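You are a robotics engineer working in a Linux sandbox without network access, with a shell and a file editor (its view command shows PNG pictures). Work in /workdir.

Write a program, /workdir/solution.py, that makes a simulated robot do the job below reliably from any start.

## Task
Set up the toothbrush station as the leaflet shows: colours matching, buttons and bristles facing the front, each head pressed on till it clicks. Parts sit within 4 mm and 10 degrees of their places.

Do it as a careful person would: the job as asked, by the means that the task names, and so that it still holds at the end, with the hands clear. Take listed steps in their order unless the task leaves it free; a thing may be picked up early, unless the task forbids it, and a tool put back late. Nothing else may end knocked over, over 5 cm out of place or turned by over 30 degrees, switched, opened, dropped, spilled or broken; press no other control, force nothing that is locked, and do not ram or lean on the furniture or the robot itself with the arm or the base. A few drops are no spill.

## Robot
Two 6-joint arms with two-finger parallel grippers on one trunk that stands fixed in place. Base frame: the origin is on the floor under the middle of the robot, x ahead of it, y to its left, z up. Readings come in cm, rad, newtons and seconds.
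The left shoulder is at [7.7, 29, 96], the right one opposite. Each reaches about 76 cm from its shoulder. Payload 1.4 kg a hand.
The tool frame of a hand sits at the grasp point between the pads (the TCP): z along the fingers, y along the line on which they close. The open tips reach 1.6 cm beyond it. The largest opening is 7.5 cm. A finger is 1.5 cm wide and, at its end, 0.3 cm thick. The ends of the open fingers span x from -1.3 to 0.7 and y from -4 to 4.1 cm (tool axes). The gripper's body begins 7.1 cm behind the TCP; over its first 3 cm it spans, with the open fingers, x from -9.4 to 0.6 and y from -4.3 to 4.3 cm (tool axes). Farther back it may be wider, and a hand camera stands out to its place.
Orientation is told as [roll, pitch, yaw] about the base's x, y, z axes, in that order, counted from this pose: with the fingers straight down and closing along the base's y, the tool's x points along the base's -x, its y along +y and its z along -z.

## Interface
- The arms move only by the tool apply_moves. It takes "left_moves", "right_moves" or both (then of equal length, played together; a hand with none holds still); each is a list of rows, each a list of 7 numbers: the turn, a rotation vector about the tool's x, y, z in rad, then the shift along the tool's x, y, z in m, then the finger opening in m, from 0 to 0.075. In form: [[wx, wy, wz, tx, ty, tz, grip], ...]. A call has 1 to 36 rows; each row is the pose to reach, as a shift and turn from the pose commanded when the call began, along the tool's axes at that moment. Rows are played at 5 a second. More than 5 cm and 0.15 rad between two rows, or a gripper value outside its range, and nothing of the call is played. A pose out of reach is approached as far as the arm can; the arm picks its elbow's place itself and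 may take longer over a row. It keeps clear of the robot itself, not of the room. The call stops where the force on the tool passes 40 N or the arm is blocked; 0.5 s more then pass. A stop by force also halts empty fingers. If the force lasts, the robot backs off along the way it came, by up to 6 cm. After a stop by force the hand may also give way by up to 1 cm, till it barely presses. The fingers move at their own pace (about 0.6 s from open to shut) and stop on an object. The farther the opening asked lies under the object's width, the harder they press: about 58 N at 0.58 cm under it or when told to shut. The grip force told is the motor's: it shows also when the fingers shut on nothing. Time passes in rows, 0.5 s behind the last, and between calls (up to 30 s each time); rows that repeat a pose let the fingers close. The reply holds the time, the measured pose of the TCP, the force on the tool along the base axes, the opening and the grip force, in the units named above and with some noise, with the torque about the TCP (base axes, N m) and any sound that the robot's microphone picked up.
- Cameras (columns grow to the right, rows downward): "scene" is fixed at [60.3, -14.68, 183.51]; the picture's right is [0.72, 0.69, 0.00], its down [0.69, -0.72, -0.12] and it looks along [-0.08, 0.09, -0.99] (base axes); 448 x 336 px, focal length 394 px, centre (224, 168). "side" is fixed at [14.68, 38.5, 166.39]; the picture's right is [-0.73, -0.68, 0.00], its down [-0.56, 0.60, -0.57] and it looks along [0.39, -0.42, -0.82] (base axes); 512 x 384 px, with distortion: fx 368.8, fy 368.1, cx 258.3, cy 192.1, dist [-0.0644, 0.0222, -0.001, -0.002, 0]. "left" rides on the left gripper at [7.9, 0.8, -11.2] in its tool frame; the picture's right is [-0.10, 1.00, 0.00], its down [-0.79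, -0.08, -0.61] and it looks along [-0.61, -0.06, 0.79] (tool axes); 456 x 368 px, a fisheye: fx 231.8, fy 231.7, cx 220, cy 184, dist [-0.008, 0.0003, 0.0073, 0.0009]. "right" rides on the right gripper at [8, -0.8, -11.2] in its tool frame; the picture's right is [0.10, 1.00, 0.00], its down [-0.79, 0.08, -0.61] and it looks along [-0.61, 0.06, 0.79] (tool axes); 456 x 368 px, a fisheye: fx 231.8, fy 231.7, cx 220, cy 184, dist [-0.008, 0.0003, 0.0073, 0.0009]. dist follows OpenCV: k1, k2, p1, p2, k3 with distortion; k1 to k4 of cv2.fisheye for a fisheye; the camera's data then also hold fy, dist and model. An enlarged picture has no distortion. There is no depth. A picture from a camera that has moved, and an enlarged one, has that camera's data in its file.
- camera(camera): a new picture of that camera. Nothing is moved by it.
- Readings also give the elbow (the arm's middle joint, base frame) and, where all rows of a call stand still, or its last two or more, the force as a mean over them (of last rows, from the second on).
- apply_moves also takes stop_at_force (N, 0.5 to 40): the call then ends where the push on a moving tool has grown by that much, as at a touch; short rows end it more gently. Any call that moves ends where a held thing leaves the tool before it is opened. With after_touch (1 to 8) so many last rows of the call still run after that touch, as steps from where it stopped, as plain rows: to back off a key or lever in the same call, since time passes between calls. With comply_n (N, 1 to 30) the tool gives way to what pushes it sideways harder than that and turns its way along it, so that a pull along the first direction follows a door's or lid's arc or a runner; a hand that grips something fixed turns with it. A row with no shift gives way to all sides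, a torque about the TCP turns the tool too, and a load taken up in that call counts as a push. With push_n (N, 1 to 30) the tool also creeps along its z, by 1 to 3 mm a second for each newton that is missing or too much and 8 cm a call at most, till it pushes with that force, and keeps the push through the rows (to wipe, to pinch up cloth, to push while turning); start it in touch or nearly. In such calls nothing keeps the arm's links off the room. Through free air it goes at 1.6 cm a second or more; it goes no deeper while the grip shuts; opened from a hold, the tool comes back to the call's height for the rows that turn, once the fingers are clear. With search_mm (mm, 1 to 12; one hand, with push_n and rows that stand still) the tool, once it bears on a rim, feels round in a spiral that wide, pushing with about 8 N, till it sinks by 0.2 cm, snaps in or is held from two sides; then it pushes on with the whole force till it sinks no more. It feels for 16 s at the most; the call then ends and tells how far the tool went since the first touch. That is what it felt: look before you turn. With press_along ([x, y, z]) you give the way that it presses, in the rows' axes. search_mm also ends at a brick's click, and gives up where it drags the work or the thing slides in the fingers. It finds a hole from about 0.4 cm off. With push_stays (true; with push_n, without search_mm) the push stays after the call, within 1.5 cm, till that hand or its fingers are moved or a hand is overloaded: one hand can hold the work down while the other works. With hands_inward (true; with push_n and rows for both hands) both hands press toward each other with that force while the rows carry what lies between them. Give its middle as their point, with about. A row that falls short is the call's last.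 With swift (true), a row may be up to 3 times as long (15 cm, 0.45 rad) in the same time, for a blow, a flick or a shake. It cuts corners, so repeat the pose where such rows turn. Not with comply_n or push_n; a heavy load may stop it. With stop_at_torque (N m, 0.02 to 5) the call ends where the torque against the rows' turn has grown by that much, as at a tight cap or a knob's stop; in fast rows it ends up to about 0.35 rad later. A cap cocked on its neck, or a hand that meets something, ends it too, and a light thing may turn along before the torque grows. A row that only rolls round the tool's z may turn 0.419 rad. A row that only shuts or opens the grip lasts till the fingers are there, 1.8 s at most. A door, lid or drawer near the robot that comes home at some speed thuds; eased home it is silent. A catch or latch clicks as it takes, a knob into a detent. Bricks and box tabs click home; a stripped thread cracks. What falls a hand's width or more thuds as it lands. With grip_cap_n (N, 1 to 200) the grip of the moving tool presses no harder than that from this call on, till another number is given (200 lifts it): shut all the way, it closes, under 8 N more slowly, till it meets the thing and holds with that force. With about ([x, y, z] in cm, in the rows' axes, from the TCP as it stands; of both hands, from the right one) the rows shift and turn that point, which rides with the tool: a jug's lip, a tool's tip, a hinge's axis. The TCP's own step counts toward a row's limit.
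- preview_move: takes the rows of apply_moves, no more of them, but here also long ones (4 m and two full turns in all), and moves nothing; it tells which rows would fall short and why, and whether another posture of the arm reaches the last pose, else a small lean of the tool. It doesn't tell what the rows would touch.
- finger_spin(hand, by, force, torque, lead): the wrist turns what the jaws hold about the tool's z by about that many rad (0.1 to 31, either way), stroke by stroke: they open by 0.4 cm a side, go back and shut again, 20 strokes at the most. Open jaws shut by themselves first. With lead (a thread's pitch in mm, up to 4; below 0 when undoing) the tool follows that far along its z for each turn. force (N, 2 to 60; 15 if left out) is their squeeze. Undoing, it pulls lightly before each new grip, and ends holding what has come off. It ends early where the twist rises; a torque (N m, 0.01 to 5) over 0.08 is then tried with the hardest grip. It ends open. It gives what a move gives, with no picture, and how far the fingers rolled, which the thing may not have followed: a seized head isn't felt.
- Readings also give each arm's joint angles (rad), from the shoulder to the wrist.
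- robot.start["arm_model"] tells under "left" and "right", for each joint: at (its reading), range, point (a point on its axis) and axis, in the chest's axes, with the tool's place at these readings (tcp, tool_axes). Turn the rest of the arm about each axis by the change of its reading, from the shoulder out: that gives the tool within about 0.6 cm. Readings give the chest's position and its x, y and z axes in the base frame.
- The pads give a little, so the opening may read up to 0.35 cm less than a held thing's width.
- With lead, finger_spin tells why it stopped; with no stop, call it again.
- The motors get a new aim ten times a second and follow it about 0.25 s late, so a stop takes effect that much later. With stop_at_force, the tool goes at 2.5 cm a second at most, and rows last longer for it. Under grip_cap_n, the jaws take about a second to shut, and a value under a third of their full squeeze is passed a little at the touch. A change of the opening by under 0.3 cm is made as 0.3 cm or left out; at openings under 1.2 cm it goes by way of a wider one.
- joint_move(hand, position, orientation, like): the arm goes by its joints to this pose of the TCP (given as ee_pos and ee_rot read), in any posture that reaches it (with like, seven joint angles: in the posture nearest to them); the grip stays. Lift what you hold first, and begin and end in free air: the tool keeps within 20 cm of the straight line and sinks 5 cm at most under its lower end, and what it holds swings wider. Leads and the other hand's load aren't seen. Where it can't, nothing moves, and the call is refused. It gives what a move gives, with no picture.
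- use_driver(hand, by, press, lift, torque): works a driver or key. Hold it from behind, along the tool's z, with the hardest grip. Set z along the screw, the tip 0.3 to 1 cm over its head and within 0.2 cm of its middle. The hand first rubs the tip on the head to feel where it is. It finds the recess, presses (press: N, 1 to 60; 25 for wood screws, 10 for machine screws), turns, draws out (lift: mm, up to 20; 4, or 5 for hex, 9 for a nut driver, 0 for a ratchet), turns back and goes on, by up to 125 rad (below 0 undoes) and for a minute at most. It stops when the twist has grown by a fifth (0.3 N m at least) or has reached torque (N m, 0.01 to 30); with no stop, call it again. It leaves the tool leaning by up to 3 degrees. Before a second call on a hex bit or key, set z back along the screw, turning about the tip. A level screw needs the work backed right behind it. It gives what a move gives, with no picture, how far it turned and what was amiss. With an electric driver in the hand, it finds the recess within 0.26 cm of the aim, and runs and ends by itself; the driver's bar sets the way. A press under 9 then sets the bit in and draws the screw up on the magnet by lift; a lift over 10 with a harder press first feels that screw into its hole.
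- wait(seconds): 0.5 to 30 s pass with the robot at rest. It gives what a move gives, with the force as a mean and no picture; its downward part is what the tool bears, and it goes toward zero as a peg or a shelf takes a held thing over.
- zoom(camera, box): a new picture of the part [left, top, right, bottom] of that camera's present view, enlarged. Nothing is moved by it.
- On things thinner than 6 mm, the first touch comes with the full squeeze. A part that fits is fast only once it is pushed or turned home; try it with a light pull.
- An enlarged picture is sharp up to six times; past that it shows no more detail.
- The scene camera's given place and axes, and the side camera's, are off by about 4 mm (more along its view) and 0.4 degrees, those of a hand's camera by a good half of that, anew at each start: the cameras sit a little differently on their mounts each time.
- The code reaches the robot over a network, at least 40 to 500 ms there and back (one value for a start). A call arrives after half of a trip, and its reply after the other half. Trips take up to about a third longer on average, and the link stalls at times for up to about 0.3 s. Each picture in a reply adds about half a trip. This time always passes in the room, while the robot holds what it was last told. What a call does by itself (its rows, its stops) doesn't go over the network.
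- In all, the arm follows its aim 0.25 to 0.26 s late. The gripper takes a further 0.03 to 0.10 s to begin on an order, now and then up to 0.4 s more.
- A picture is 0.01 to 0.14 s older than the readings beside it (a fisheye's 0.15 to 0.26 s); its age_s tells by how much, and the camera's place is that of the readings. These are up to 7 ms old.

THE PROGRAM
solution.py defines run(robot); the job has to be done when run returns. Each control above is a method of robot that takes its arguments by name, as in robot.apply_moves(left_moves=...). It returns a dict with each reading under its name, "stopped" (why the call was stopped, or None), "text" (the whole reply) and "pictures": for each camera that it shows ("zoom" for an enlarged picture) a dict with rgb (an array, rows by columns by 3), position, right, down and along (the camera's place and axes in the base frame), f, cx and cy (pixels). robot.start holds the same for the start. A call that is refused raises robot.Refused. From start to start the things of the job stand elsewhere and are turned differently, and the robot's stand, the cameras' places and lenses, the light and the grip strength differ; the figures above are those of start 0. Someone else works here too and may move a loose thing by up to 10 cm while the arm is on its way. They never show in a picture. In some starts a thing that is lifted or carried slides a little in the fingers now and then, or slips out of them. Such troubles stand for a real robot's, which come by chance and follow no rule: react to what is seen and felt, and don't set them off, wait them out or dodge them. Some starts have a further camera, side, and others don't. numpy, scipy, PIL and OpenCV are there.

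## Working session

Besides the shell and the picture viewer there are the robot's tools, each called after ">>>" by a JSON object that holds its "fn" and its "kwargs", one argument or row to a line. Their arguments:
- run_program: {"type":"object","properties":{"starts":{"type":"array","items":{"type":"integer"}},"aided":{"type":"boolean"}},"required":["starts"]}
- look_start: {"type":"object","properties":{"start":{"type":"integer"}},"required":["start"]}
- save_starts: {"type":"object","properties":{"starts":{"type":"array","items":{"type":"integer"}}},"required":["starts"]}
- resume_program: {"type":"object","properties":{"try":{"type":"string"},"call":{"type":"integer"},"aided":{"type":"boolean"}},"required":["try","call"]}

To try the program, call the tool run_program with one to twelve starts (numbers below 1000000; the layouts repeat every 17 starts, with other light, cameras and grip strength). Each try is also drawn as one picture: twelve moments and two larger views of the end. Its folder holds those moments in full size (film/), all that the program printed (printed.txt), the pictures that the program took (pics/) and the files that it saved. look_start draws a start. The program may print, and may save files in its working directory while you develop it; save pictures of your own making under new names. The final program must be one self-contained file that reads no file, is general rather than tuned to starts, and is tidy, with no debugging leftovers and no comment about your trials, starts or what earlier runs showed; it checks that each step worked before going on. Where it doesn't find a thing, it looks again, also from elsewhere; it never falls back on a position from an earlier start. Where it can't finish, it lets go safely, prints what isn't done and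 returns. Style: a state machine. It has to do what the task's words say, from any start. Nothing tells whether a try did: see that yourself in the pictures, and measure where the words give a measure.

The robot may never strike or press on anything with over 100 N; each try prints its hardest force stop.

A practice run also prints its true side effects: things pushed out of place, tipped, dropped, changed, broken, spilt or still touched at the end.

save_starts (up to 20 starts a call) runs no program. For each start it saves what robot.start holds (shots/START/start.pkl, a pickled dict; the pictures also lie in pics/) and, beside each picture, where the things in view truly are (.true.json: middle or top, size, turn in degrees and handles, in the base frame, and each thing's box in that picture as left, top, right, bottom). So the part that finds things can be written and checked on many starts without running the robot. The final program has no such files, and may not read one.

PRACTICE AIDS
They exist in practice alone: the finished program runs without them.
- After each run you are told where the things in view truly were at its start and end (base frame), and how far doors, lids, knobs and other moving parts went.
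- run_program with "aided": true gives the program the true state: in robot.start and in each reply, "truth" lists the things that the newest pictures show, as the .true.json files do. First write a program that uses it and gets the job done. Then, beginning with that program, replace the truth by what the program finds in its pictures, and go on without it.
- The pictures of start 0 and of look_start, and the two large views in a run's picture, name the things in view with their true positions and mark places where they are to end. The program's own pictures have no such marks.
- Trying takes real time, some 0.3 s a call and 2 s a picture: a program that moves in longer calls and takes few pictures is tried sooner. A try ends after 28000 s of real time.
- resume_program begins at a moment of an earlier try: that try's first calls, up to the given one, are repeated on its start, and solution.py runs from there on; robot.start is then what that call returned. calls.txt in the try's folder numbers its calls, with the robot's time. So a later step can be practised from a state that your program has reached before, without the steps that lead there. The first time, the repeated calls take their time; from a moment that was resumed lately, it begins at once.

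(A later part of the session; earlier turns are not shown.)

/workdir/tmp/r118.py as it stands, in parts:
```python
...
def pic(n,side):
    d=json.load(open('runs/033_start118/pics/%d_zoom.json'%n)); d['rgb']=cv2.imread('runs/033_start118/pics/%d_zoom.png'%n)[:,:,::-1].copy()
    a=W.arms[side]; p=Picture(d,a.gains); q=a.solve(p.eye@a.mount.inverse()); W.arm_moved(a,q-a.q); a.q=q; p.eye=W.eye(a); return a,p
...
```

View /workdir/tmp/end0.png

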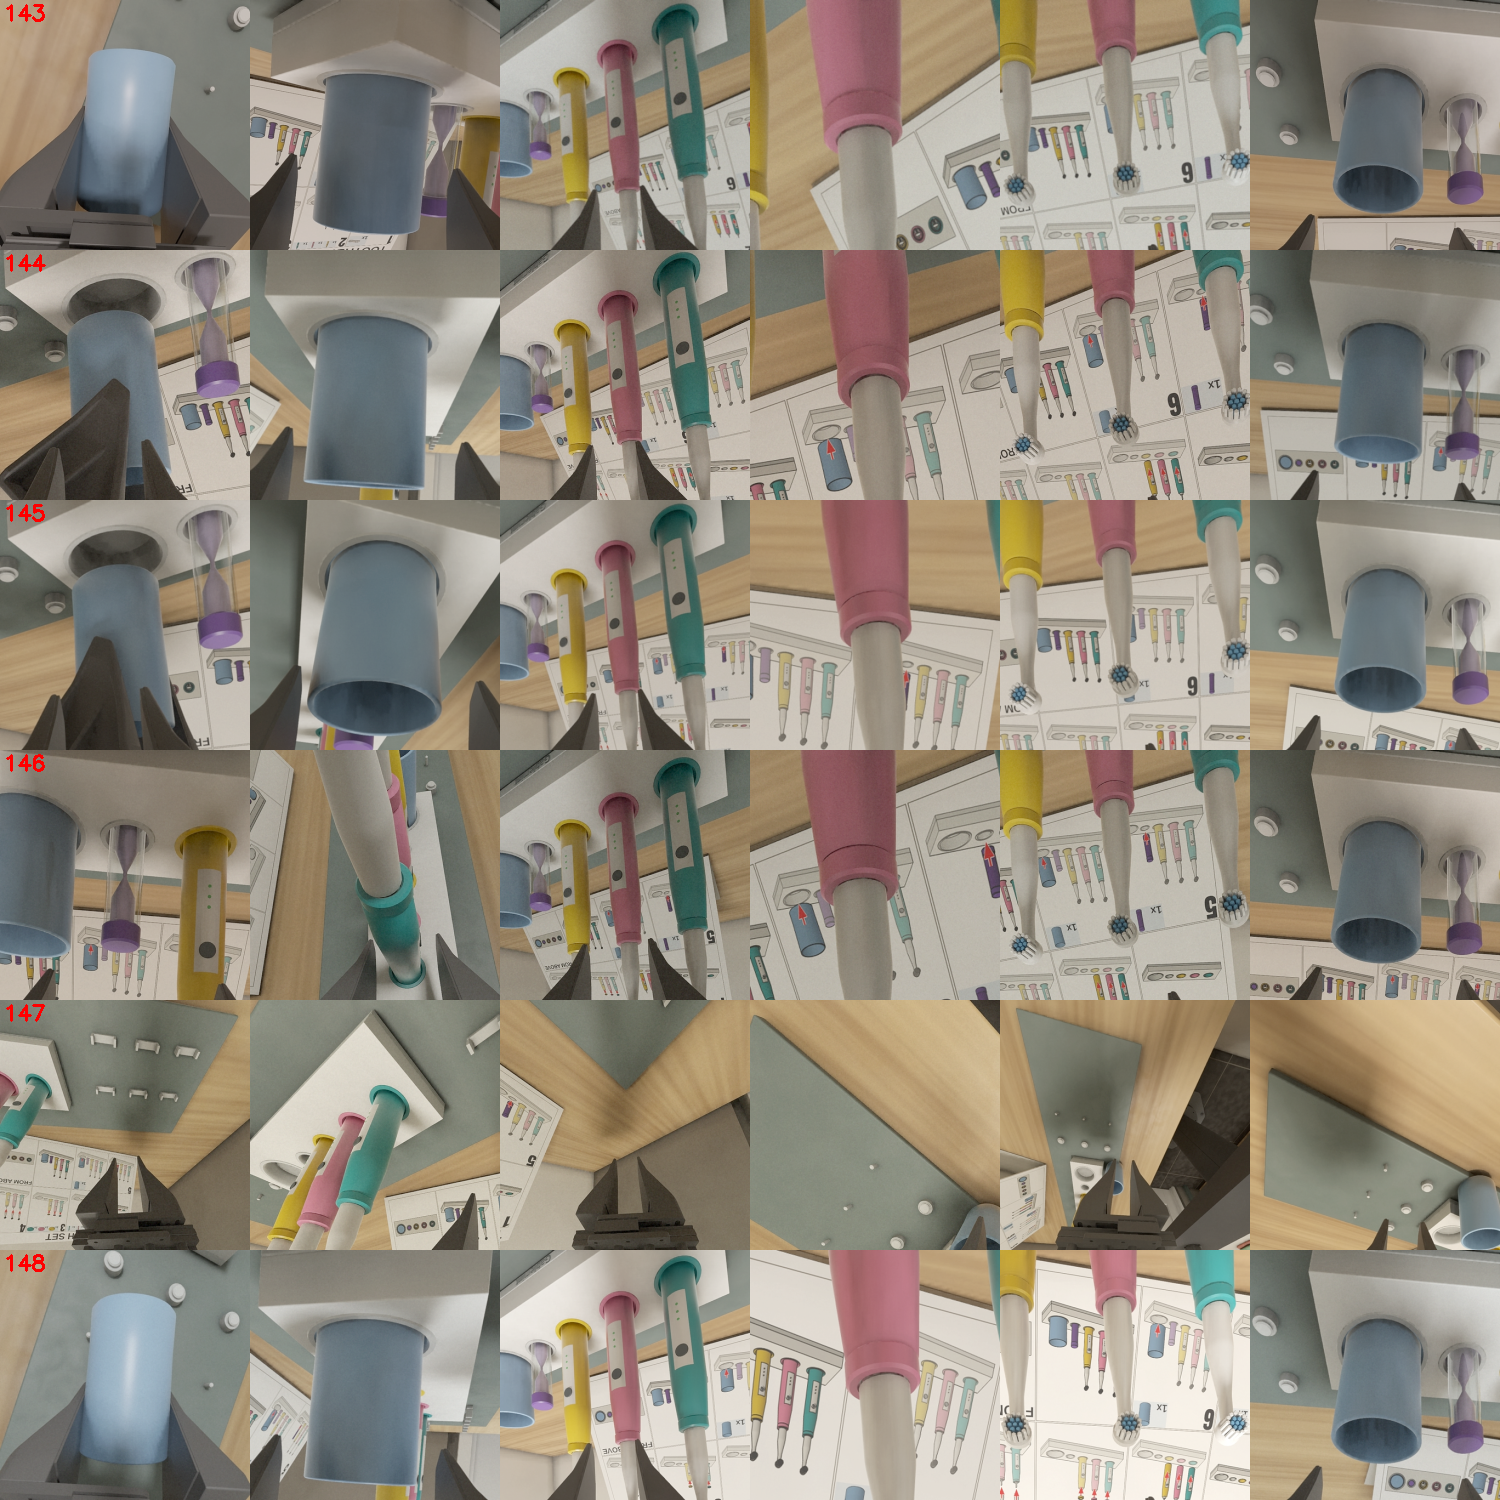

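View /workdir/tmp/end1.png

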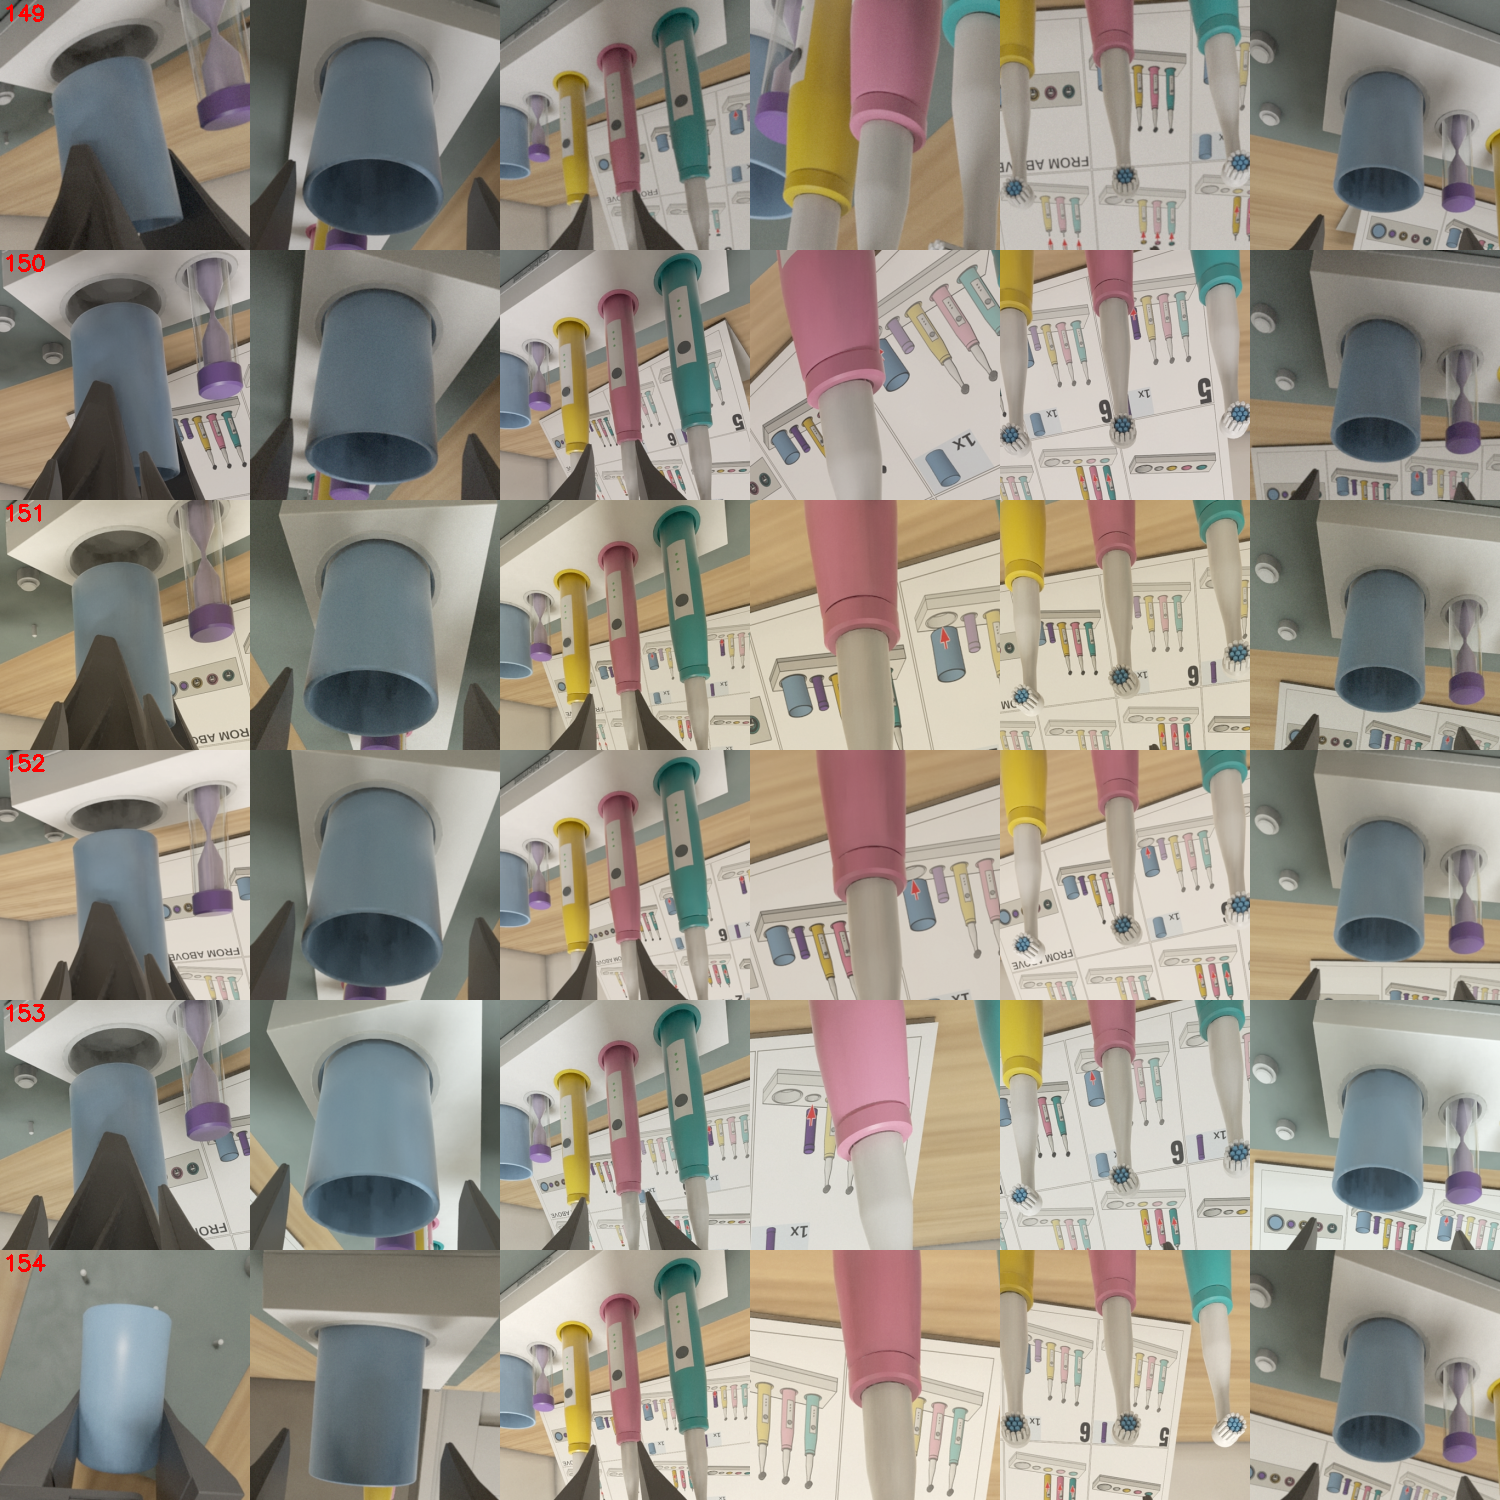

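>>> {"fn": "run_program", "kwargs": {
  "starts": [155,156,157,158,159,160,161,162,163,164,165,166],
  "aided": false
}}

```text
start 155: the program ran to its end; ended at 1119 s after 720 calls; force stops 0; side effects: none; picture: runs/041_start155/film.png
truly, at the start (base frame, cm): toothbrush handle middle [48.0, 36.4, 77.0], turned -90.0 degrees; name ring middle [42.0, -9.5, 76.5], turned -90.0 degrees; toothbrush handle middle [48.0, 30.2, 77.0], turned -90.0 degrees; name ring middle [54.0, -9.5, 76.5], turned -90.0 degrees; toothbrush handle middle [48.0, 42.6, 77.0], turned -90.0 degrees; name ring middle [48.0, -9.5, 76.5], turned -90.0 degrees; sand timer middle [62.6, -9.9, 75.1], turned 91.0 degrees; rinsing beaker middle [46.9, -24.1, 79.6], turned 69.0 degrees; brush head middle [53.8, -16.0, 78.9], turned -80.0 degrees; brush head middle [47.8, -16.0, 78.9], turned -98.0 degrees; brush head middle [41.8, -16.0, 78.9], turned -86.0 degrees; toothbrush station middle [47.0, 9.0, 76.7], turned -90.0 degrees; toothbrush board middle [48.0, 9.0, 75.4], turned -90.0 degrees
truly, at the end (base frame, cm): toothbrush handle middle [47.6, 19.5, 84.3], turned -90.0 degrees; name ring middle [47.7, 19.5, 90.1], turned -81.0 degrees; toothbrush handle middle [47.6, 14.3, 84.3], turned -90.0 degrees; name ring middle [47.6, 14.4, 90.1], turned -106.0 degrees; toothbrush handle middle [47.6, 9.2, 84.3], turned -89.0 degrees; name ring middle [47.5, 9.2, 90.1], turned -154.0 degrees; sand timer middle [47.7, 4.5, 80.5], turned -90.0 degrees; rinsing beaker middle [47.7, -0.9, 80.6], turned 61.0 degrees; brush head middle [47.4, 9.2, 94.2], turned -91.0 degrees; brush head middle [47.4, 14.3, 94.2], turned -87.0 degrees; brush head middle [47.4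, 19.5, 94.2], turned -90.0 degrees; bathroom door middle [0.0, 76.9, 99.9], turned to 0.0 degrees (shut 0.0, open 100.0)
truly, parts that move: bathroom door turns from 0 (shut) to 100 (open) degrees: 0 at the start, 0 to 0 on the way, 0 at the end
Setback: there is no clear path for the right arm
The station is set up.

start 156: the program ran to its end; ended at 1027 s after 627 calls; force stops 0; side effects: none; picture: runs/041_start156/film.png
truly, at the start (base frame, cm): toothbrush handle middle [43.0, 41.4, 77.0], turned -90.0 degrees; name ring middle [37.0, -4.5, 76.5], turned -90.0 degrees; toothbrush handle middle [43.0, 35.2, 77.0], turned -90.0 degrees; name ring middle [49.0, -4.5, 76.5], turned -90.0 degrees; toothbrush handle middle [43.0, 47.6, 77.0], turned -90.0 degrees; name ring middle [43.0, -4.5, 76.5], turned -90.0 degrees; sand timer middle [45.8, -17.1, 79.5], turned 89.0 degrees; rinsing beaker middle [29.4, -19.1, 78.4], turned -91.0 degrees; brush head middle [48.8, -11.0, 78.9], turned -80.0 degrees; brush head middle [42.8, -11.0, 78.9], turned -98.0 degrees; brush head middle [36.8, -11.0, 78.9], turned -86.0 degrees; toothbrush station middle [42.0, 14.0, 76.7], turned -90.0 degrees; toothbrush board middle [43.0, 14.0, 75.4], turned -90.0 degrees; toothbrush leaflet middle [73.0, 17.8, 87.3], turned -89.0 degrees
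truly, at the end (base frame, cm): toothbrush handle middle [42.5, 24.5, 84.3], turned -90.0 degrees; name ring middle [42.6, 24.5, 90.1], turned -143.0 degrees; toothbrush handle middle [42.7, 19.3, 84.3], turned -90.0 degrees; name ring middle [42.6, 19.3, 90.1], turned -170.0 degrees; toothbrush handle middle [42.6, 14.1, 84.3], turned -90.0 degrees; name ring middle [42.6, 14.1, 90.1], turned -84.0 degrees; sand timer middle [42.6, 9.6, 80.5], turned -152.0 degrees; rinsing beaker middle [42.6, 4.0, 80.6], turned -96.0 degrees; brush head middle [42.4, 14.1, 94.2], turned -93.0 degrees; brush head middle [42.4, 19.3, 94.2], turned -87.0 degrees; brush head middle [42.3, 24.4, 94.2], turned -86.0 degrees; toothbrush station middle [42.0, 14.0, 76.7], turned -90.0 degrees; toothbrush board middle [43.0, 14.0, 75.4], turned -90.0 degrees
The station is set up.

start 157: the program ran to its end; ended at 1359 s after 798 calls; force stops 0; side effects: none; picture: runs/041_start157/film.png
truly, at the start (base frame, cm): toothbrush handle middle [53.0, 26.4, 77.0], turned -90.0 degrees; name ring middle [47.0, -19.5, 76.5], turned -90.0 degrees; toothbrush handle middle [53.0, 20.2, 77.0], turned -90.0 degrees; name ring middle [59.0, -19.5, 76.5], turned -90.0 degrees; toothbrush handle middle [53.0, 32.6, 77.0], turned -90.0 degrees; name ring middle [53.0, -19.5, 76.5], turned -90.0 degrees; sand timer middle [68.0, -27.9, 75.1], turned 89.0 degrees; rinsing beaker middle [38.8, -26.3, 78.4], turned 46.0 degrees; brush head middle [58.8, -26.0, 78.9], turned -80.0 degrees; brush head middle [52.8, -26.0, 78.9], turned -98.0 degrees; brush head middle [46.8, -26.0, 78.9], turned -86.0 degrees; toothbrush station middle [52.0, -1.0, 76.7], turned -90.0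 degrees; toothbrush board middle [53.0, -1.0, 75.4], turned -90.0 degrees
truly, at the end (base frame, cm): toothbrush handle middle [52.6, 9.4, 84.3], turned -90.0 degrees; name ring middle [52.6, 9.4, 90.1], turned -156.0 degrees; toothbrush handle middle [52.6, 4.2, 84.3], turned -88.0 degrees; name ring middle [52.6, 4.2, 90.1], turned -27.0 degrees; toothbrush handle middle [52.7, -0.9, 84.3], turned -91.0 degrees; name ring middle [52.6, -0.9, 90.1], turned 30.0 degrees; sand timer middle [52.7, -5.5, 80.5], turned 158.0 degrees; rinsing beaker middle [52.7, -11.0, 80.6], turned 35.0 degrees; brush head middle [52.5, -0.9, 94.2], turned -90.0 degrees; brush head middle [52.4, 4.2, 94.2], turned -86.0 degrees; brush head middle [52.4, 9.4, 94.2], turned -87.0 degrees; bathroom door middle [5.0, 66.9, 99.9], turned to 0.0 degrees (shut 0.0, open 100.0)
truly, parts that move: bathroom door turns from 0 (shut) to 100 (open) degrees: 0 at the start, 0 to 0 on the way, 0 at the end
Setback: stopped in row 7 (left hand): the held thing left the tool; the commanded pose is now the measured one
Setback: the timer is not where it was
The station is set up.

start 158: the program ran to its end; ended at 1002 s after 647 calls; force stops 0; side effects: none; picture: runs/041_start158/film.png
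truly, at the start (base frame, cm): toothbrush handle middle [43.0, 36.4, 77.0], turned -90.0 degrees; name ring middle [37.0, -9.5, 76.5], turned -90.0 degrees; toothbrush handle middle [43.0, 30.2, 77.0], turned -90.0 degrees; name ring middle [49.0, -9.5, 76.5], turned -90.0 degrees; toothbrush handle middle [43.0, 42.6, 77.0], turned -90.0 degrees; name ring middle [43.0, -9.5, 76.5], turned -90.0 degrees; sand timer middle [29.3, -24.0, 78.3], turned 11.0 degrees; rinsing beaker middle [36.8, -23.9, 79.6], turned 150.0 degrees; brush head middle [48.8, -16.0, 78.9], turned -80.0 degrees; brush head middle [42.8, -16.0, 78.9], turned -98.0 degrees; brush head middle [36.8, -16.0, 78.9], turned -86.0 degrees; toothbrush station middle [42.0, 9.0, 76.7], turned -90.0 degrees; toothbrush board middle [43.0, 9.0, 75.4], turned -90.0 degrees; toothbrush leaflet middle [69.9, 21.3, 87.3], turned -80.0 degrees
truly, at the end (base frame, cm): toothbrush handle middle [42.7, 19.4, 84.3], turned -91.0 degrees; name ring middle [42.7, 19.5, 90.1], turned -13.0 degrees; toothbrush handle middle [42.7, 14.2, 84.3], turned -90.0 degrees; name ring middle [42.6, 14.2, 90.1], turned -121.0 degrees; toothbrush handle middle [42.7, 9.1, 84.3], turned -90.0 degrees; name ring middle [42.7, 9.1, 90.1], turned -92.0 degrees; sand timer middle [42.7, 4.5, 80.5], turned 146.0 degrees; rinsing beaker middle [42.7, -1.0, 80.6], turned -168.0 degrees; brush head middle [42.5, 14.2, 94.2], turned -86.0 degrees; brush head middle [42.5, 9.1, 94.2], turned -92.0 degrees; brush head middle [42.5, 19.4, 94.2], turned -88.0 degrees; toothbrush station middle [42.1, 9.0, 76.7], turned -90.0 degrees
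The station is set up.

start 159: the program ran to its end; ended at 1073 s after 690 calls; force stops 0; side effects: none; picture: runs/041_start159/film.png
truly, at the start (base frame, cm): toothbrush handle middle [43.0, 36.4, 77.0], turned -90.0 degrees; name ring middle [37.0, -9.5, 76.5], turned -90.0 degrees; toothbrush handle middle [43.0, 30.2, 77.0], turned -90.0 degrees; name ring middle [49.0, -9.5, 76.5], turned -90.0 degrees; toothbrush handle middle [43.0, 42.6, 77.0], turned -90.0 degrees; name ring middle [43.0, -9.5, 76.5], turned -90.0 degrees; sand timer middle [41.5, -24.4, 79.5], turned -146.0 degrees; rinsing beaker middle [59.9, -13.0, 78.4], turned -173.0 degrees; brush head middle [48.8, -16.0, 78.9], turned -80.0 degrees; brush head middle [42.8, -16.0, 78.9], turned -98.0 degrees; brush head middle [36.8, -16.0, 78.9], turned -86.0 degrees; toothbrush station middle [42.0, 9.0, 76.7], turned -90.0 degrees; toothbrush board middle [43.0, 9.0, 75.4], turned -90.0 degrees
truly, at the end (base frame, cm): toothbrush handle middle [42.6, 19.6, 84.3], turned -91.0 degrees; name ring middle [42.6, 19.5, 90.1], turned -122.0 degrees; toothbrush handle middle [42.7, 14.3, 84.3], turned -91.0 degrees; name ring middle [42.7, 14.3, 90.1], turned -162.0 degrees; toothbrush handle middle [42.6, 9.0, 84.3], turned -91.0 degrees; name ring middle [42.7, 9.0, 90.1], turned -154.0 degrees; sand timer middle [42.7, 4.5, 80.5], turned -35.0 degrees; rinsing beaker middle [42.7, -1.0, 80.6], turned -88.0 degrees; brush head middle [42.4, 9.1, 94.2], turned -91.0 degrees; brush head middle [42.5, 14.3, 94.2], turned -91.0 degrees; brush head middle [42.4, 19.6, 94.2], turned -87.0 degrees
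The station is set up.

start 160: the program ran to its end; ended at 1082 s after 667 calls; force stops 0; side effects: none; picture: runs/041_start160/film.png
truly, at the start (base frame, cm): toothbrush handle middle [48.0, 26.4, 77.0], turned -90.0 degrees; name ring middle [42.0, -19.5, 76.5], turned -90.0 degrees; toothbrush handle middle [48.0, 20.2, 77.0], turned -90.0 degrees; name ring middle [54.0, -19.5, 76.5], turned -90.0 degrees; toothbrush handle middle [48.0, 32.6, 77.0], turned -90.0 degrees; name ring middle [48.0, -19.5, 76.5], turned -90.0 degrees; sand timer middle [34.2, -31.4, 78.3], turned -40.0 degrees; rinsing beaker middle [66.8, -29.3, 76.7], turned -84.0 degrees; brush head middle [53.8, -26.0, 78.9], turned -80.0 degrees; brush head middle [47.8, -26.0, 78.9], turned -98.0 degrees; brush head middle [41.8, -26.0, 78.9], turned -86.0 degrees; toothbrush station middle [47.0, -1.0, 76.7], turned -90.0 degrees; toothbrush board middle [48.0, -1.0, 75.4], turned -90.0 degrees
truly, at the end (base frame, cm): toothbrush handle middle [47.7, 9.5, 84.3], turned -90.0 degrees; name ring middle [47.6, 9.5, 90.1], turned -27.0 degrees; toothbrush handle middle [47.6, 4.2, 84.3], turned -90.0 degrees; name ring middle [47.5, 4.2, 90.1], turned -3.0 degrees; toothbrush handle middle [47.6, -1.0, 84.3], turned -90.0 degrees; name ring middle [47.6, -1.0, 90.1], turned -72.0 degrees; sand timer middle [47.7, -5.5, 80.5], turned -4.0 degrees; rinsing beaker middle [47.5, -11.0, 80.6], turned -28.0 degrees; brush head middle [47.4, -1.0, 94.2], turned -90.0 degrees; brush head middle [47.5, 9.5, 94.2], turned -88.0 degrees; brush head middle [47.4, 4.2, 94.2], turned -90.0 degrees; bathroom door middle [0.0, 66.9, 99.9], turned to 0.0 degrees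 (shut 0.0, open 100.0)
truly, parts that move: bathroom door turns from 0 (shut) to 100 (open) degrees: 0 at the start, 0 to 0 on the way, 0 at the end
Setback: the timer is not where it was
The station is set up.

start 161: the program ran to its end; ended at 1788 s after 1009 calls; force stops 0; side effects: none; picture: runs/041_start161/film.png
truly, at the start (base frame, cm): toothbrush handle middle [58.0, 26.4, 77.0], turned -90.0 degrees; name ring middle [52.0, -19.5, 76.5], turned -90.0 degrees; toothbrush handle middle [58.0, 20.2, 77.0], turned -90.0 degrees; name ring middle [64.0, -19.5, 76.5], turned -90.0 degrees; toothbrush handle middle [58.0, 32.6, 77.0], turned -90.0 degrees; name ring middle [58.0, -19.5, 76.5], turned -90.0 degrees; sand timer middle [44.5, -29.0, 78.3], turned 19.0 degrees; rinsing beaker middle [65.6, -34.2, 79.6], turned 5.0 degrees; brush head middle [63.8, -26.0, 78.9], turned -80.0 degrees; brush head middle [57.8, -26.0, 78.9], turned -98.0 degrees; brush head middle [51.8, -26.0, 78.9], turned -86.0 degrees; toothbrush station middle [57.0, -1.0, 76.7], turned -90.0 degrees; toothbrush board middle [58.0, -1.0, 75.4], turned -90.0 degrees
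truly, at the end (base frame, cm): toothbrush handle middle [57.7, 9.4, 84.3], turned -90.0 degrees; name ring middle [57.7, 9.4, 90.1], turned -72.0 degrees; toothbrush handle middle [57.7, 4.2, 84.3], turned -89.0 degrees; name ring middle [57.7, 4.3, 90.1], turned -74.0 degrees; toothbrush handle middle [57.6, -0.9, 84.3], turned -90.0 degrees; name ring middle [57.6, -0.9, 90.1], turned -41.0 degrees; sand timer middle [44.5, -29.0, 78.3], turned 19.0 degrees; rinsing beaker middle [65.6, -34.2, 79.6], turned 5.0 degrees; brush head middle [63.8, -26.0, 78.9], turned -80.0 degrees; brush head middle [57.8, -26.0, 78.9], turned -98.0 degrees; brush head middle [53.9, -12.0, 78.7], turned 102.0 degrees; bathroom door middle [10.0, 66.9, 99.9], turned to 0.0 degrees (shut 0.0, open 100.0)
truly, parts that move: bathroom door turns from 0 (shut) to 100 (open) degrees: 0 at the start, 0 to 0 on the way, 0 at the end
Setback: stopped in row 9 (right hand): the held thing left the tool; the commanded pose is now the measured one
Setback: the head for the teal handle is not where it was
Setback: the fingers did not shut on the head for the teal handle
Not done: head for the teal handle, head for the pink handle, head for the yellow handle, timer, beaker

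start 162: the program ran to its end; ended at 1093 s after 652 calls; force stops 0; side effects: none; picture: runs/041_start162/film.png
truly, at the start (base frame, cm): toothbrush handle middle [48.0, 26.4, 77.0], turned -90.0 degrees; name ring middle [42.0, -19.5, 76.5], turned -90.0 degrees; toothbrush handle middle [48.0, 20.2, 77.0], turned -90.0 degrees; name ring middle [54.0, -19.5, 76.5], turned -90.0 degrees; toothbrush handle middle [48.0, 32.6, 77.0], turned -90.0 degrees; name ring middle [48.0, -19.5, 76.5], turned -90.0 degrees; sand timer middle [60.3, -21.7, 78.3], turned -4.0 degrees; rinsing beaker middle [38.6, -32.1, 79.6], turned 14.0 degrees; brush head middle [53.8, -26.0, 78.9], turned -80.0 degrees; brush head middle [47.8, -26.0, 78.9], turned -98.0 degrees; brush head middle [41.8, -26.0, 78.9], turned -86.0 degrees; toothbrush station middle [47.0, -1.0, 76.7], turned -90.0 degrees; toothbrush board middle [48.0, -1.0, 75.4], turned -90.0 degrees
truly, at the end (base frame, cm): toothbrush handle middle [47.6, 9.6, 84.3], turned -90.0 degrees; name ring middle [47.6, 9.6, 90.1], turned -6.0 degrees; toothbrush handle middle [47.7, 4.3, 84.3], turned -89.0 degrees; name ring middle [47.7, 4.4, 90.1], turned -51.0 degrees; toothbrush handle middle [47.6, -1.0, 84.3], turned -90.0 degrees; name ring middle [47.6, -1.0, 90.1], turned -78.0 degrees; sand timer middle [47.5, -5.5, 80.5], turned 5.0 degrees; rinsing beaker middle [47.5, -11.0, 80.6], turned 93.0 degrees; brush head middle [47.4, 4.4, 94.2], turned -94.0 degrees; brush head middle [47.4, -1.0, 94.2], turned -92.0 degrees; brush head middle [47.4, 9.6, 94.2], turned -90.0 degrees; bathroom door middle [0.0, 66.9, 99.9], turned to 0.0 degrees (shut 0.0, open 100.0)
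truly, parts that move: bathroom door turns from 0 (shut) to 100 (open) degrees: 0 at the start, 0 to 0 on the way, 0 at the end
The station is set up.

start 163: the program ran to its end; ended at 1441 s after 915 calls; force stops 0; side effects: none; picture: runs/041_start163/film.png
truly, at the start (base frame, cm): toothbrush handle middle [48.0, 31.4, 77.0], turned -90.0 degrees; name ring middle [42.0, -14.5, 76.5], turned -90.0 degrees; toothbrush handle middle [48.0, 25.2, 77.0], turned -90.0 degrees; name ring middle [54.0, -14.5, 76.5], turned -90.0 degrees; toothbrush handle middle [48.0, 37.6, 77.0], turned -90.0 degrees; name ring middle [48.0, -14.5, 76.5], turned -90.0 degrees; sand timer middle [51.1, -26.0, 79.5], turned 61.0 degrees; rinsing beaker middle [33.7, -16.7, 78.4], turned 9.0 degrees; brush head middle [53.8, -21.0, 78.9], turned -80.0 degrees; brush head middle [47.8, -21.0, 78.9], turned -98.0 degrees; brush head middle [41.8, -21.0, 78.9], turned -86.0 degrees; toothbrush station middle [47.0, 4.0, 76.7], turned -90.0 degrees; toothbrush board middle [48.0, 4.0, 75.4], turned -90.0 degrees
truly, at the end (base frame, cm): toothbrush handle middle [47.5, 14.4, 84.3], turned -90.0 degrees; name ring middle [47.5, 14.4, 90.1], turned -90.0 degrees; toothbrush handle middle [47.7, 9.3, 84.3], turned -90.0 degrees; name ring middle [47.7, 9.2, 90.1], turned -64.0 degrees; toothbrush handle middle [47.6, 4.2, 84.3], turned -86.0 degrees; name ring middle [47.6, 4.2, 90.1], turned -52.0 degrees; sand timer middle [47.7, -0.4, 80.5], turned -176.0 degrees; rinsing beaker middle [47.7, -6.0, 80.6], turned 20.0 degrees; brush head middle [47.4, 4.2, 94.2], turned -90.0 degrees; brush head middle [47.5, 9.3, 94.2], turned -88.0 degrees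; brush head middle [47.3, 14.4, 94.2], turned -92.0 degrees; bathroom door middle [0.0, 71.9, 99.9], turned to 0.0 degrees (shut 0.0, open 100.0)
truly, parts that move: bathroom door turns from 0 (shut) to 100 (open) degrees: 0 at the start, 0 to 0 on the way, 0 at the end
Setback: stopped in row 15 (left hand): the held thing left the tool; the commanded pose is now the measured one
Setback: stopped in row 7 (right hand): the held thing left the tool; the commanded pose is now the measured one
Setback: the yellow handle is not where it was
The station is set up.

start 164: the program ran to its end; ended at 1062 s after 764 calls; force stops 0; side effects: none; picture: runs/041_start164/film.png
truly, at the start (base frame, cm): toothbrush handle middle [53.0, 41.4, 77.0], turned -90.0 degrees; name ring middle [47.0, -4.5, 76.5], turned -90.0 degrees; toothbrush handle middle [53.0, 35.2, 77.0], turned -90.0 degrees; name ring middle [59.0, -4.5, 76.5], turned -90.0 degrees; toothbrush handle middle [53.0, 47.6, 77.0], turned -90.0 degrees; name ring middle [53.0, -4.5, 76.5], turned -90.0 degrees; sand timer middle [38.7, -8.3, 75.1], turned -90.0 degrees; rinsing beaker middle [51.4, -16.6, 79.6], turned -103.0 degrees; brush head middle [58.8, -11.0, 78.9], turned -80.0 degrees; brush head middle [52.8, -11.0, 78.9], turned -98.0 degrees; brush head middle [46.8, -11.0, 78.9], turned -86.0 degrees; bathroom door middle [5.0, 81.9, 99.9], turned to 0.0 degrees (shut 0.0, open 100.0); toothbrush station middle [52.0, 14.0, 76.7], turned -90.0 degrees; toothbrush board middle [53.0, 14.0, 75.4], turned -90.0 degrees
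truly, at the end (base frame, cm): toothbrush handle middle [52.6, 24.5, 84.3], turned -90.0 degrees; name ring middle [52.6, 24.5, 90.1], turned -94.0 degrees; toothbrush handle middle [52.5, 19.3, 84.3], turned -90.0 degrees; name ring middle [52.5, 19.4, 90.1], turned -38.0 degrees; toothbrush handle middle [52.6, 14.1, 84.3], turned -90.0 degrees; name ring middle [52.6, 14.2, 90.1], turned -56.0 degrees; sand timer middle [52.6, 9.6, 80.5], turned 119.0 degrees; rinsing beaker middle [52.7, 4.0, 80.6], turned -64.0 degrees; brush head middle [52.3, 19.3, 94.2], turned -93.0 degrees; brush head middle [52.4, 14.1, 94.2], turned -92.0 degrees; brush head middle [52.4, 24.5, 94.2], turned -87.0 degrees
truly, parts that move: bathroom door turns from 0 (shut) to 100 (open) degrees: 0 at the start, 0 to 0 on the way, 0 at the end
The station is set up.

start 165: the program ran to its end; ended at 1278 s after 758 calls; force stops 0; side effects: none; picture: runs/041_start165/film.png
truly, at the start (base frame, cm): toothbrush handle middle [48.0, 31.4, 77.0], turned -90.0 degrees; name ring middle [42.0, -14.5, 76.5], turned -90.0 degrees; toothbrush handle middle [48.0, 25.2, 77.0], turned -90.0 degrees; name ring middle [54.0, -14.5, 76.5], turned -90.0 degrees; toothbrush handle middle [48.0, 37.6, 77.0], turned -90.0 degrees; name ring middle [48.0, -14.5, 76.5], turned -90.0 degrees; sand timer middle [33.0, -11.8, 75.1], turned -91.0 degrees; rinsing beaker middle [66.2, -17.2, 76.7], turned -91.0 degrees; brush head middle [53.8, -21.0, 78.9], turned -80.0 degrees; brush head middle [47.8, -21.0, 78.9], turned -98.0 degrees; brush head middle [41.8, -21.0, 78.9], turned -86.0 degrees; toothbrush station middle [47.0, 4.0, 76.7], turned -90.0 degrees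; toothbrush board middle [48.0, 4.0, 75.4], turned -90.0 degrees; toothbrush leaflet middle [72.9, 13.5, 87.3], turned -98.0 degrees
truly, at the end (base frame, cm): toothbrush handle middle [47.5, 14.5, 84.3], turned -90.0 degrees; name ring middle [47.5, 14.5, 90.1], turned -144.0 degrees; toothbrush handle middle [47.7, 9.3, 84.3], turned -90.0 degrees; name ring middle [47.7, 9.3, 90.1], turned -20.0 degrees; toothbrush handle middle [47.7, 4.1, 84.3], turned -91.0 degrees; name ring middle [47.7, 4.1, 90.1], turned -64.0 degrees; sand timer middle [47.6, -0.5, 80.5], turned -177.0 degrees; rinsing beaker middle [47.7, -6.0, 80.6], turned -105.0 degrees; brush head middle [47.5, 4.1, 94.2], turned -92.0 degrees; brush head middle [47.5, 9.3, 94.2], turned -90.0 degrees; brush head middle [47.3, 14.5, 94.2], turned -89.0 degrees; bathroom door middle [0.0, 71.9, 99.9], turned to 0.0 degrees (shut 0.0, open 100.0)
truly, parts that move: bathroom door turns from 0 (shut) to 100 (open) degrees: 0 at the start, 0 to 0 on the way, 0 at the end
The station is set up.

start 166: the program ran to its end; ended at 980 s after 634 calls; force stops 0; side effects: none; picture: runs/041_start166/film.png
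truly, at the start (base frame, cm): toothbrush handle middle [43.0, 36.4, 77.0], turned -90.0 degrees; name ring middle [37.0, -9.5, 76.5], turned -90.0 degrees; toothbrush handle middle [43.0, 30.2, 77.0], turned -90.0 degrees; name ring middle [49.0, -9.5, 76.5], turned -90.0 degrees; toothbrush handle middle [43.0, 42.6, 77.0], turned -90.0 degrees; name ring middle [43.0, -9.5, 76.5], turned -90.0 degrees; sand timer middle [45.1, -25.7, 79.5], turned -46.0 degrees; rinsing beaker middle [34.0, -22.2, 79.6], turned -36.0 degrees; brush head middle [48.8, -16.0, 78.9], turned -80.0 degrees; brush head middle [42.8, -16.0, 78.9], turned -98.0 degrees; brush head middle [36.8, -16.0, 78.9], turned -86.0 degrees; toothbrush station middle [42.0, 9.0, 76.7], turned -90.0 degrees; toothbrush board middle [43.0, 9.0, 75.4], turned -90.0 degrees; toothbrush leaflet middle [67.1, 20.6, 87.3], turned -95.0 degrees
truly, at the end (base frame, cm): toothbrush handle middle [42.7, 19.5, 84.3], turned -91.0 degrees; name ring middle [42.7, 19.5, 90.1], turned -154.0 degrees; toothbrush handle middle [42.7, 14.3, 84.3], turned -90.0 degrees; name ring middle [42.7, 14.3, 90.1], turned -36.0 degrees; toothbrush handle middle [42.7, 9.2, 84.3], turned -90.0 degrees; name ring middle [42.7, 9.2, 90.1], turned -156.0 degrees; sand timer middle [42.7, 4.5, 80.5], turned 13.0 degrees; rinsing beaker middle [42.6, -1.0, 80.6], turned 31.0 degrees; brush head middle [42.4, 9.2, 94.2], turned -93.0 degrees; brush head middle [42.5, 19.5, 94.2], turned -90.0 degrees; brush head middle [42.5, 14.3, 94.2], turned -92.0 degrees
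The station is set up.
```

View /workdir/runs/041_start161/film.png

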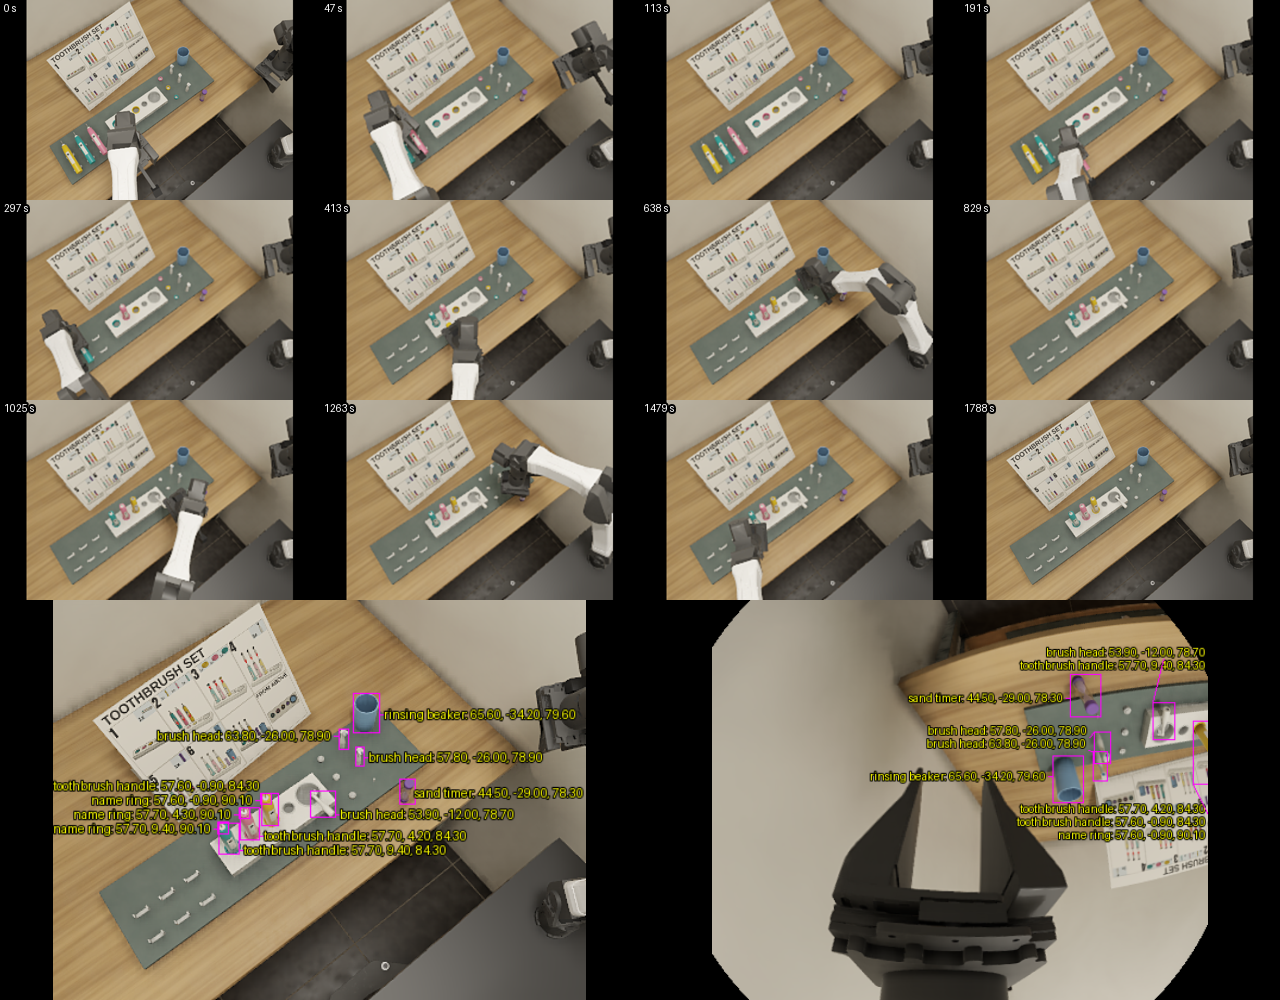

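```bash
cd /workdir; ls runs/041_start161/pics | grep 'zoom.png' | sed 's/_zoom.png//' | sort -n | tr '\n' ' ' | cut -c600-; cat src/p9_skills.py
```

```text
 622 625 626 629 630 633 634 637 638 643 646 650 653 656 657 661 662 666 667 670 671 674 677 680 684 691 694 698 702 713 716 720 721 724 725 729 730 733 734 737 742 743 746 747 751 752 755 756 759 762 765 766 769 770 773 774 777 778 782 783 786 787 790 791 794 795 799 800 803 804 807 808 811 812 815 816 819 820 823 824 828 829 833 836 840 843 844 847 848 852 853 856 857 862 865 869 870 873 874 877 878 881 882 885 886 889 890 893 894 897 898 903 904 907 908 911 912 915 916 919 920 923 924 927 928 931 932 935 938 941 944 947 948 952 953 957 958 961 962 966 969 973 974 977 978 981 982 985 986 989 990 994 995 998 999 1002 1003 1007 1008 1011 1012 1015 1016 1019 1020 1023 1024 1027 1028 1031 1032 1035 1036 1039 1042 1046 1049 1053 1054 1057 1058 1062 1063 1066 1067 1071 

# ------------------------------------------------------------------ handling

GRIP_FORCE = {"handle": 35, "ring": 12, "head": 200, "timer": 20, "beaker": 20}
PRESS_FORCE, PRESS_LEAD = 32, 8.5  # with a much longer lead the robot takes the arm for blocked
STEP = 0.2


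class Worker(Scout):
    """Takes parts, fits them and lets them go."""

    def __init__(self, robot):
        super().__init__(robot)
        self.doubted = set()

    def take(self, arm, body, grasp):
        """Shuts the fingers on a part. grasp is the hand's pose in the part's axes."""
        def hand(back=0.0):
            return self.world.pose(body.name).spun_like(lying.R) @ grasp @ Pose(-back * EZ)
        lying = self.world.pose(body.name)
        planned = hand()
        opening = self.planner.opening(arm, body, planned)
        self.park(self.planner.other(arm))
        self.travel(arm, arm.joints_for(hand(BACK_OFF)), opening)
        self.confirm(arm, body)
        change = planned.to(hand())
        if norm(change[:3]) > 1.2 or norm(change[3:]) > 0.25:
            raise Setback("the %s has shifted" % body.name)
        self.glide(arm, hand(BACK_OFF - 1))
        self.glide(arm, hand(), stop_at_force=18)
        self.see(arm, [body.name], 1.5, seek=False)
        self.settle(arm, hand(), 0.08, 3)
        self.set_grip(arm, 0.0, GRIP_FORCE[body.kind])
        if not self.grips(arm, body):
            body.sure = False
            self.set_grip(arm, opening)
            raise self.obstruction(arm, arm.q, "the fingers did not shut on the %s" % body.name)
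        self.attach(arm, body)

    def confirm(self, arm, body):
        """Checks that a part is still there. If it did not show from here before and was there
        all the same, it need not show now."""
        match, = self.see(arm, [body.name], 1.5)
        if body.name in self.doubted:
            self.doubted.discard(body.name)
        elif not match.ok:
            body.sure = False
            self.doubted.add(body.name)
            raise Setback("the %s is not where it was" % body.name)

    @staticmethod
    def grips(arm, body):
        return -0.7 < arm.opening - WIDTH[body.kind] < 0.3

    def attach(self, arm, body):
        """The fingers have shut on a part: it rides with the hand, centred between them."""
        world = self.world
        world.hand_over(body.name, arm.side)
        body.sure = True
        world.loosen(body.name, spread([0.05, 0.3, 0.05], [2, 1.0, 2]) + spread(0, [0, 0, 3], body.local.R))
        ends = np.array([-1, 1]) * max(body.middle[2], 1.5)

        def model():
            points = body.local.out(body.middle + along(ends, EZ))
            A = np.zeros((2, len(world.cov)))
            A[:, world.slots[body.name]] = [lever(points.mean(0), point)[1] for point in points]
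            return points[:, 1], A
        world.update(model, np.eye(2) / 0.03 ** 2, np.zeros(2))
        body.gripped = body.local

    @staticmethod
    def holding(body, pose, height=0.0):
        """The hand's pose that has a held part this high above a pose."""
        return pose.shifted(height * EZ) @ body.local.inverse()

    def offset(self, body, pose):
        return self.world.pose(body.name).p - pose.p

    def watch(self, arm, point, names):
        """Has the other hand's camera look at a point across this hand's line of sight."""
        sight = unit(square_to(point - self.world.eye(arm).p, EZ))
        return self.view(self.planner.other(arm), star(point, 0.7), 17,
                         lambda way: 2 * (way @ sight) ** 2 + 4 * (way[:, 2] + 0.55) ** 2, names)

    def nudge(self, arm, hand, **how):
        self.play(arm, np.tile(arm.joints_for(hand), (2, 1)), **how)

    def aim_down(self, arm, body, seat, mouth):
        """Brings a held part to just above the mouth over its seat. It comes from above each
        time, since the joints' friction is then the same and can be made up for."""
        for attempt in range(5):
            if attempt:
                self.nudge(arm, self.holding(body, seat, mouth + 5 * STEP), free=False)
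            for height in mouth + STEP * np.arange(4, 0, -1):
                self.nudge(arm, self.holding(body, seat, height))
            if norm(self.offset(body, seat)[:2]) < 0.08 + 0.02 * attempt:
                break

    def lower(self, arm, body, seat, mouth, last):
        """Lowers a held part until it bears on something or is at the height last above its seat,
        and steers it till it is past the mouth. Returns the height that it has come to."""
        height = reached = self.offset(body, seat)[2]
        most = arm.force[2] + 12
        while height > last and reached - height < 0.4 and arm.force[2] < most:
            guided = reached < mouth - 0.3
            height = max(height - STEP * (1.5 if guided else 1), last)
            self.nudge(arm, self.holding(body, seat, height), free=False)
            reached = self.offset(body, seat)[2]
            if not guided and reached - height < STEP:
                arm.bias += 0.4 * (arm.joints_for(self.holding(body, seat, reached)) - arm.q)
        return reached

    def push(self, arm, body, seat, force):
        """Bears straight down on a held part with this force, and keeps it over its seat."""
        there = self.holding(body, seat, self.offset(body, seat)[2])
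        arm.bias += 0.5 * (arm.joints_for(there) - arm.q)
        arm.bear(body.local.p, force * EZ)
        self.nudge(arm, there, free=False)

    def push_home(self, arm, body, seat):
        """Pushes a held part down ever harder till it clicks, then eases off."""
        unloaded, force = arm.bias.copy(), 0.0
        for _ in range(24):
            if (self.clicked() or arm.force[2] > PRESS_FORCE or arm.lead() > PRESS_LEAD
                    or self.offset(body, seat)[2] < -1.5):
                break
            force = min(force + (4 if force < 20 else 2.5), arm.force[2] + 8)
            self.push(arm, body, seat, force)
        for left in (0.75, 0.5, 0.25, 0, 0):
            arm.bias = unloaded + min(2 * left + 0.5, 1) * (arm.bias - unloaded)
            self.push(arm, body, seat, left * force)

    def clicked(self):
        return "snap" in self.sounds or "click" in self.sounds

    def let_go(self, arm, body, parent, pose, cov):
        """Opens the fingers, where the part will come to rest at this pose, and backs away."""
        self.nudge(arm, arm.hand(), free=False)
        self.set_grip(arm, WIDTH[body.kind] + SPARE)
        self.world.put(body, parent, self.world.pose(parent).inverse() @ pose, cov)
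        self.glide(arm, arm.hand() @ Pose(-BACK_OFF * EZ))

    def put_down(self, arm, body, stage, grasp):
        """Puts a held part down at a free pose on the table or the board, chosen for this grasp."""
        hand = stage @ grasp
        self.park(self.planner.other(arm))
        self.travel(arm, arm.joints_for(self.holding(body, stage.spun_like(hand.R @ body.local.R), LIFT)))
        self.see(arm, [body.name], 4.0)
        stage = stage.spun_like(hand.R @ body.local.R)
        self.glide(arm, self.holding(body, stage, 0.9), 0.6, stop_at_force=15)
        self.lower(arm, body, stage, 0.0, -0.5)
        rest = stage.shifted(square_to(self.offset(body, stage), EZ))
        rolls = spread(0, [0, 0, 20 * (stage.axis[2] < 0.5)], stage.R)
        self.let_go(arm, body, "table", rest, spread([0.4, 0.4, 0.05], [1, 1, 3]) + rolls)
        body.sure = False
```

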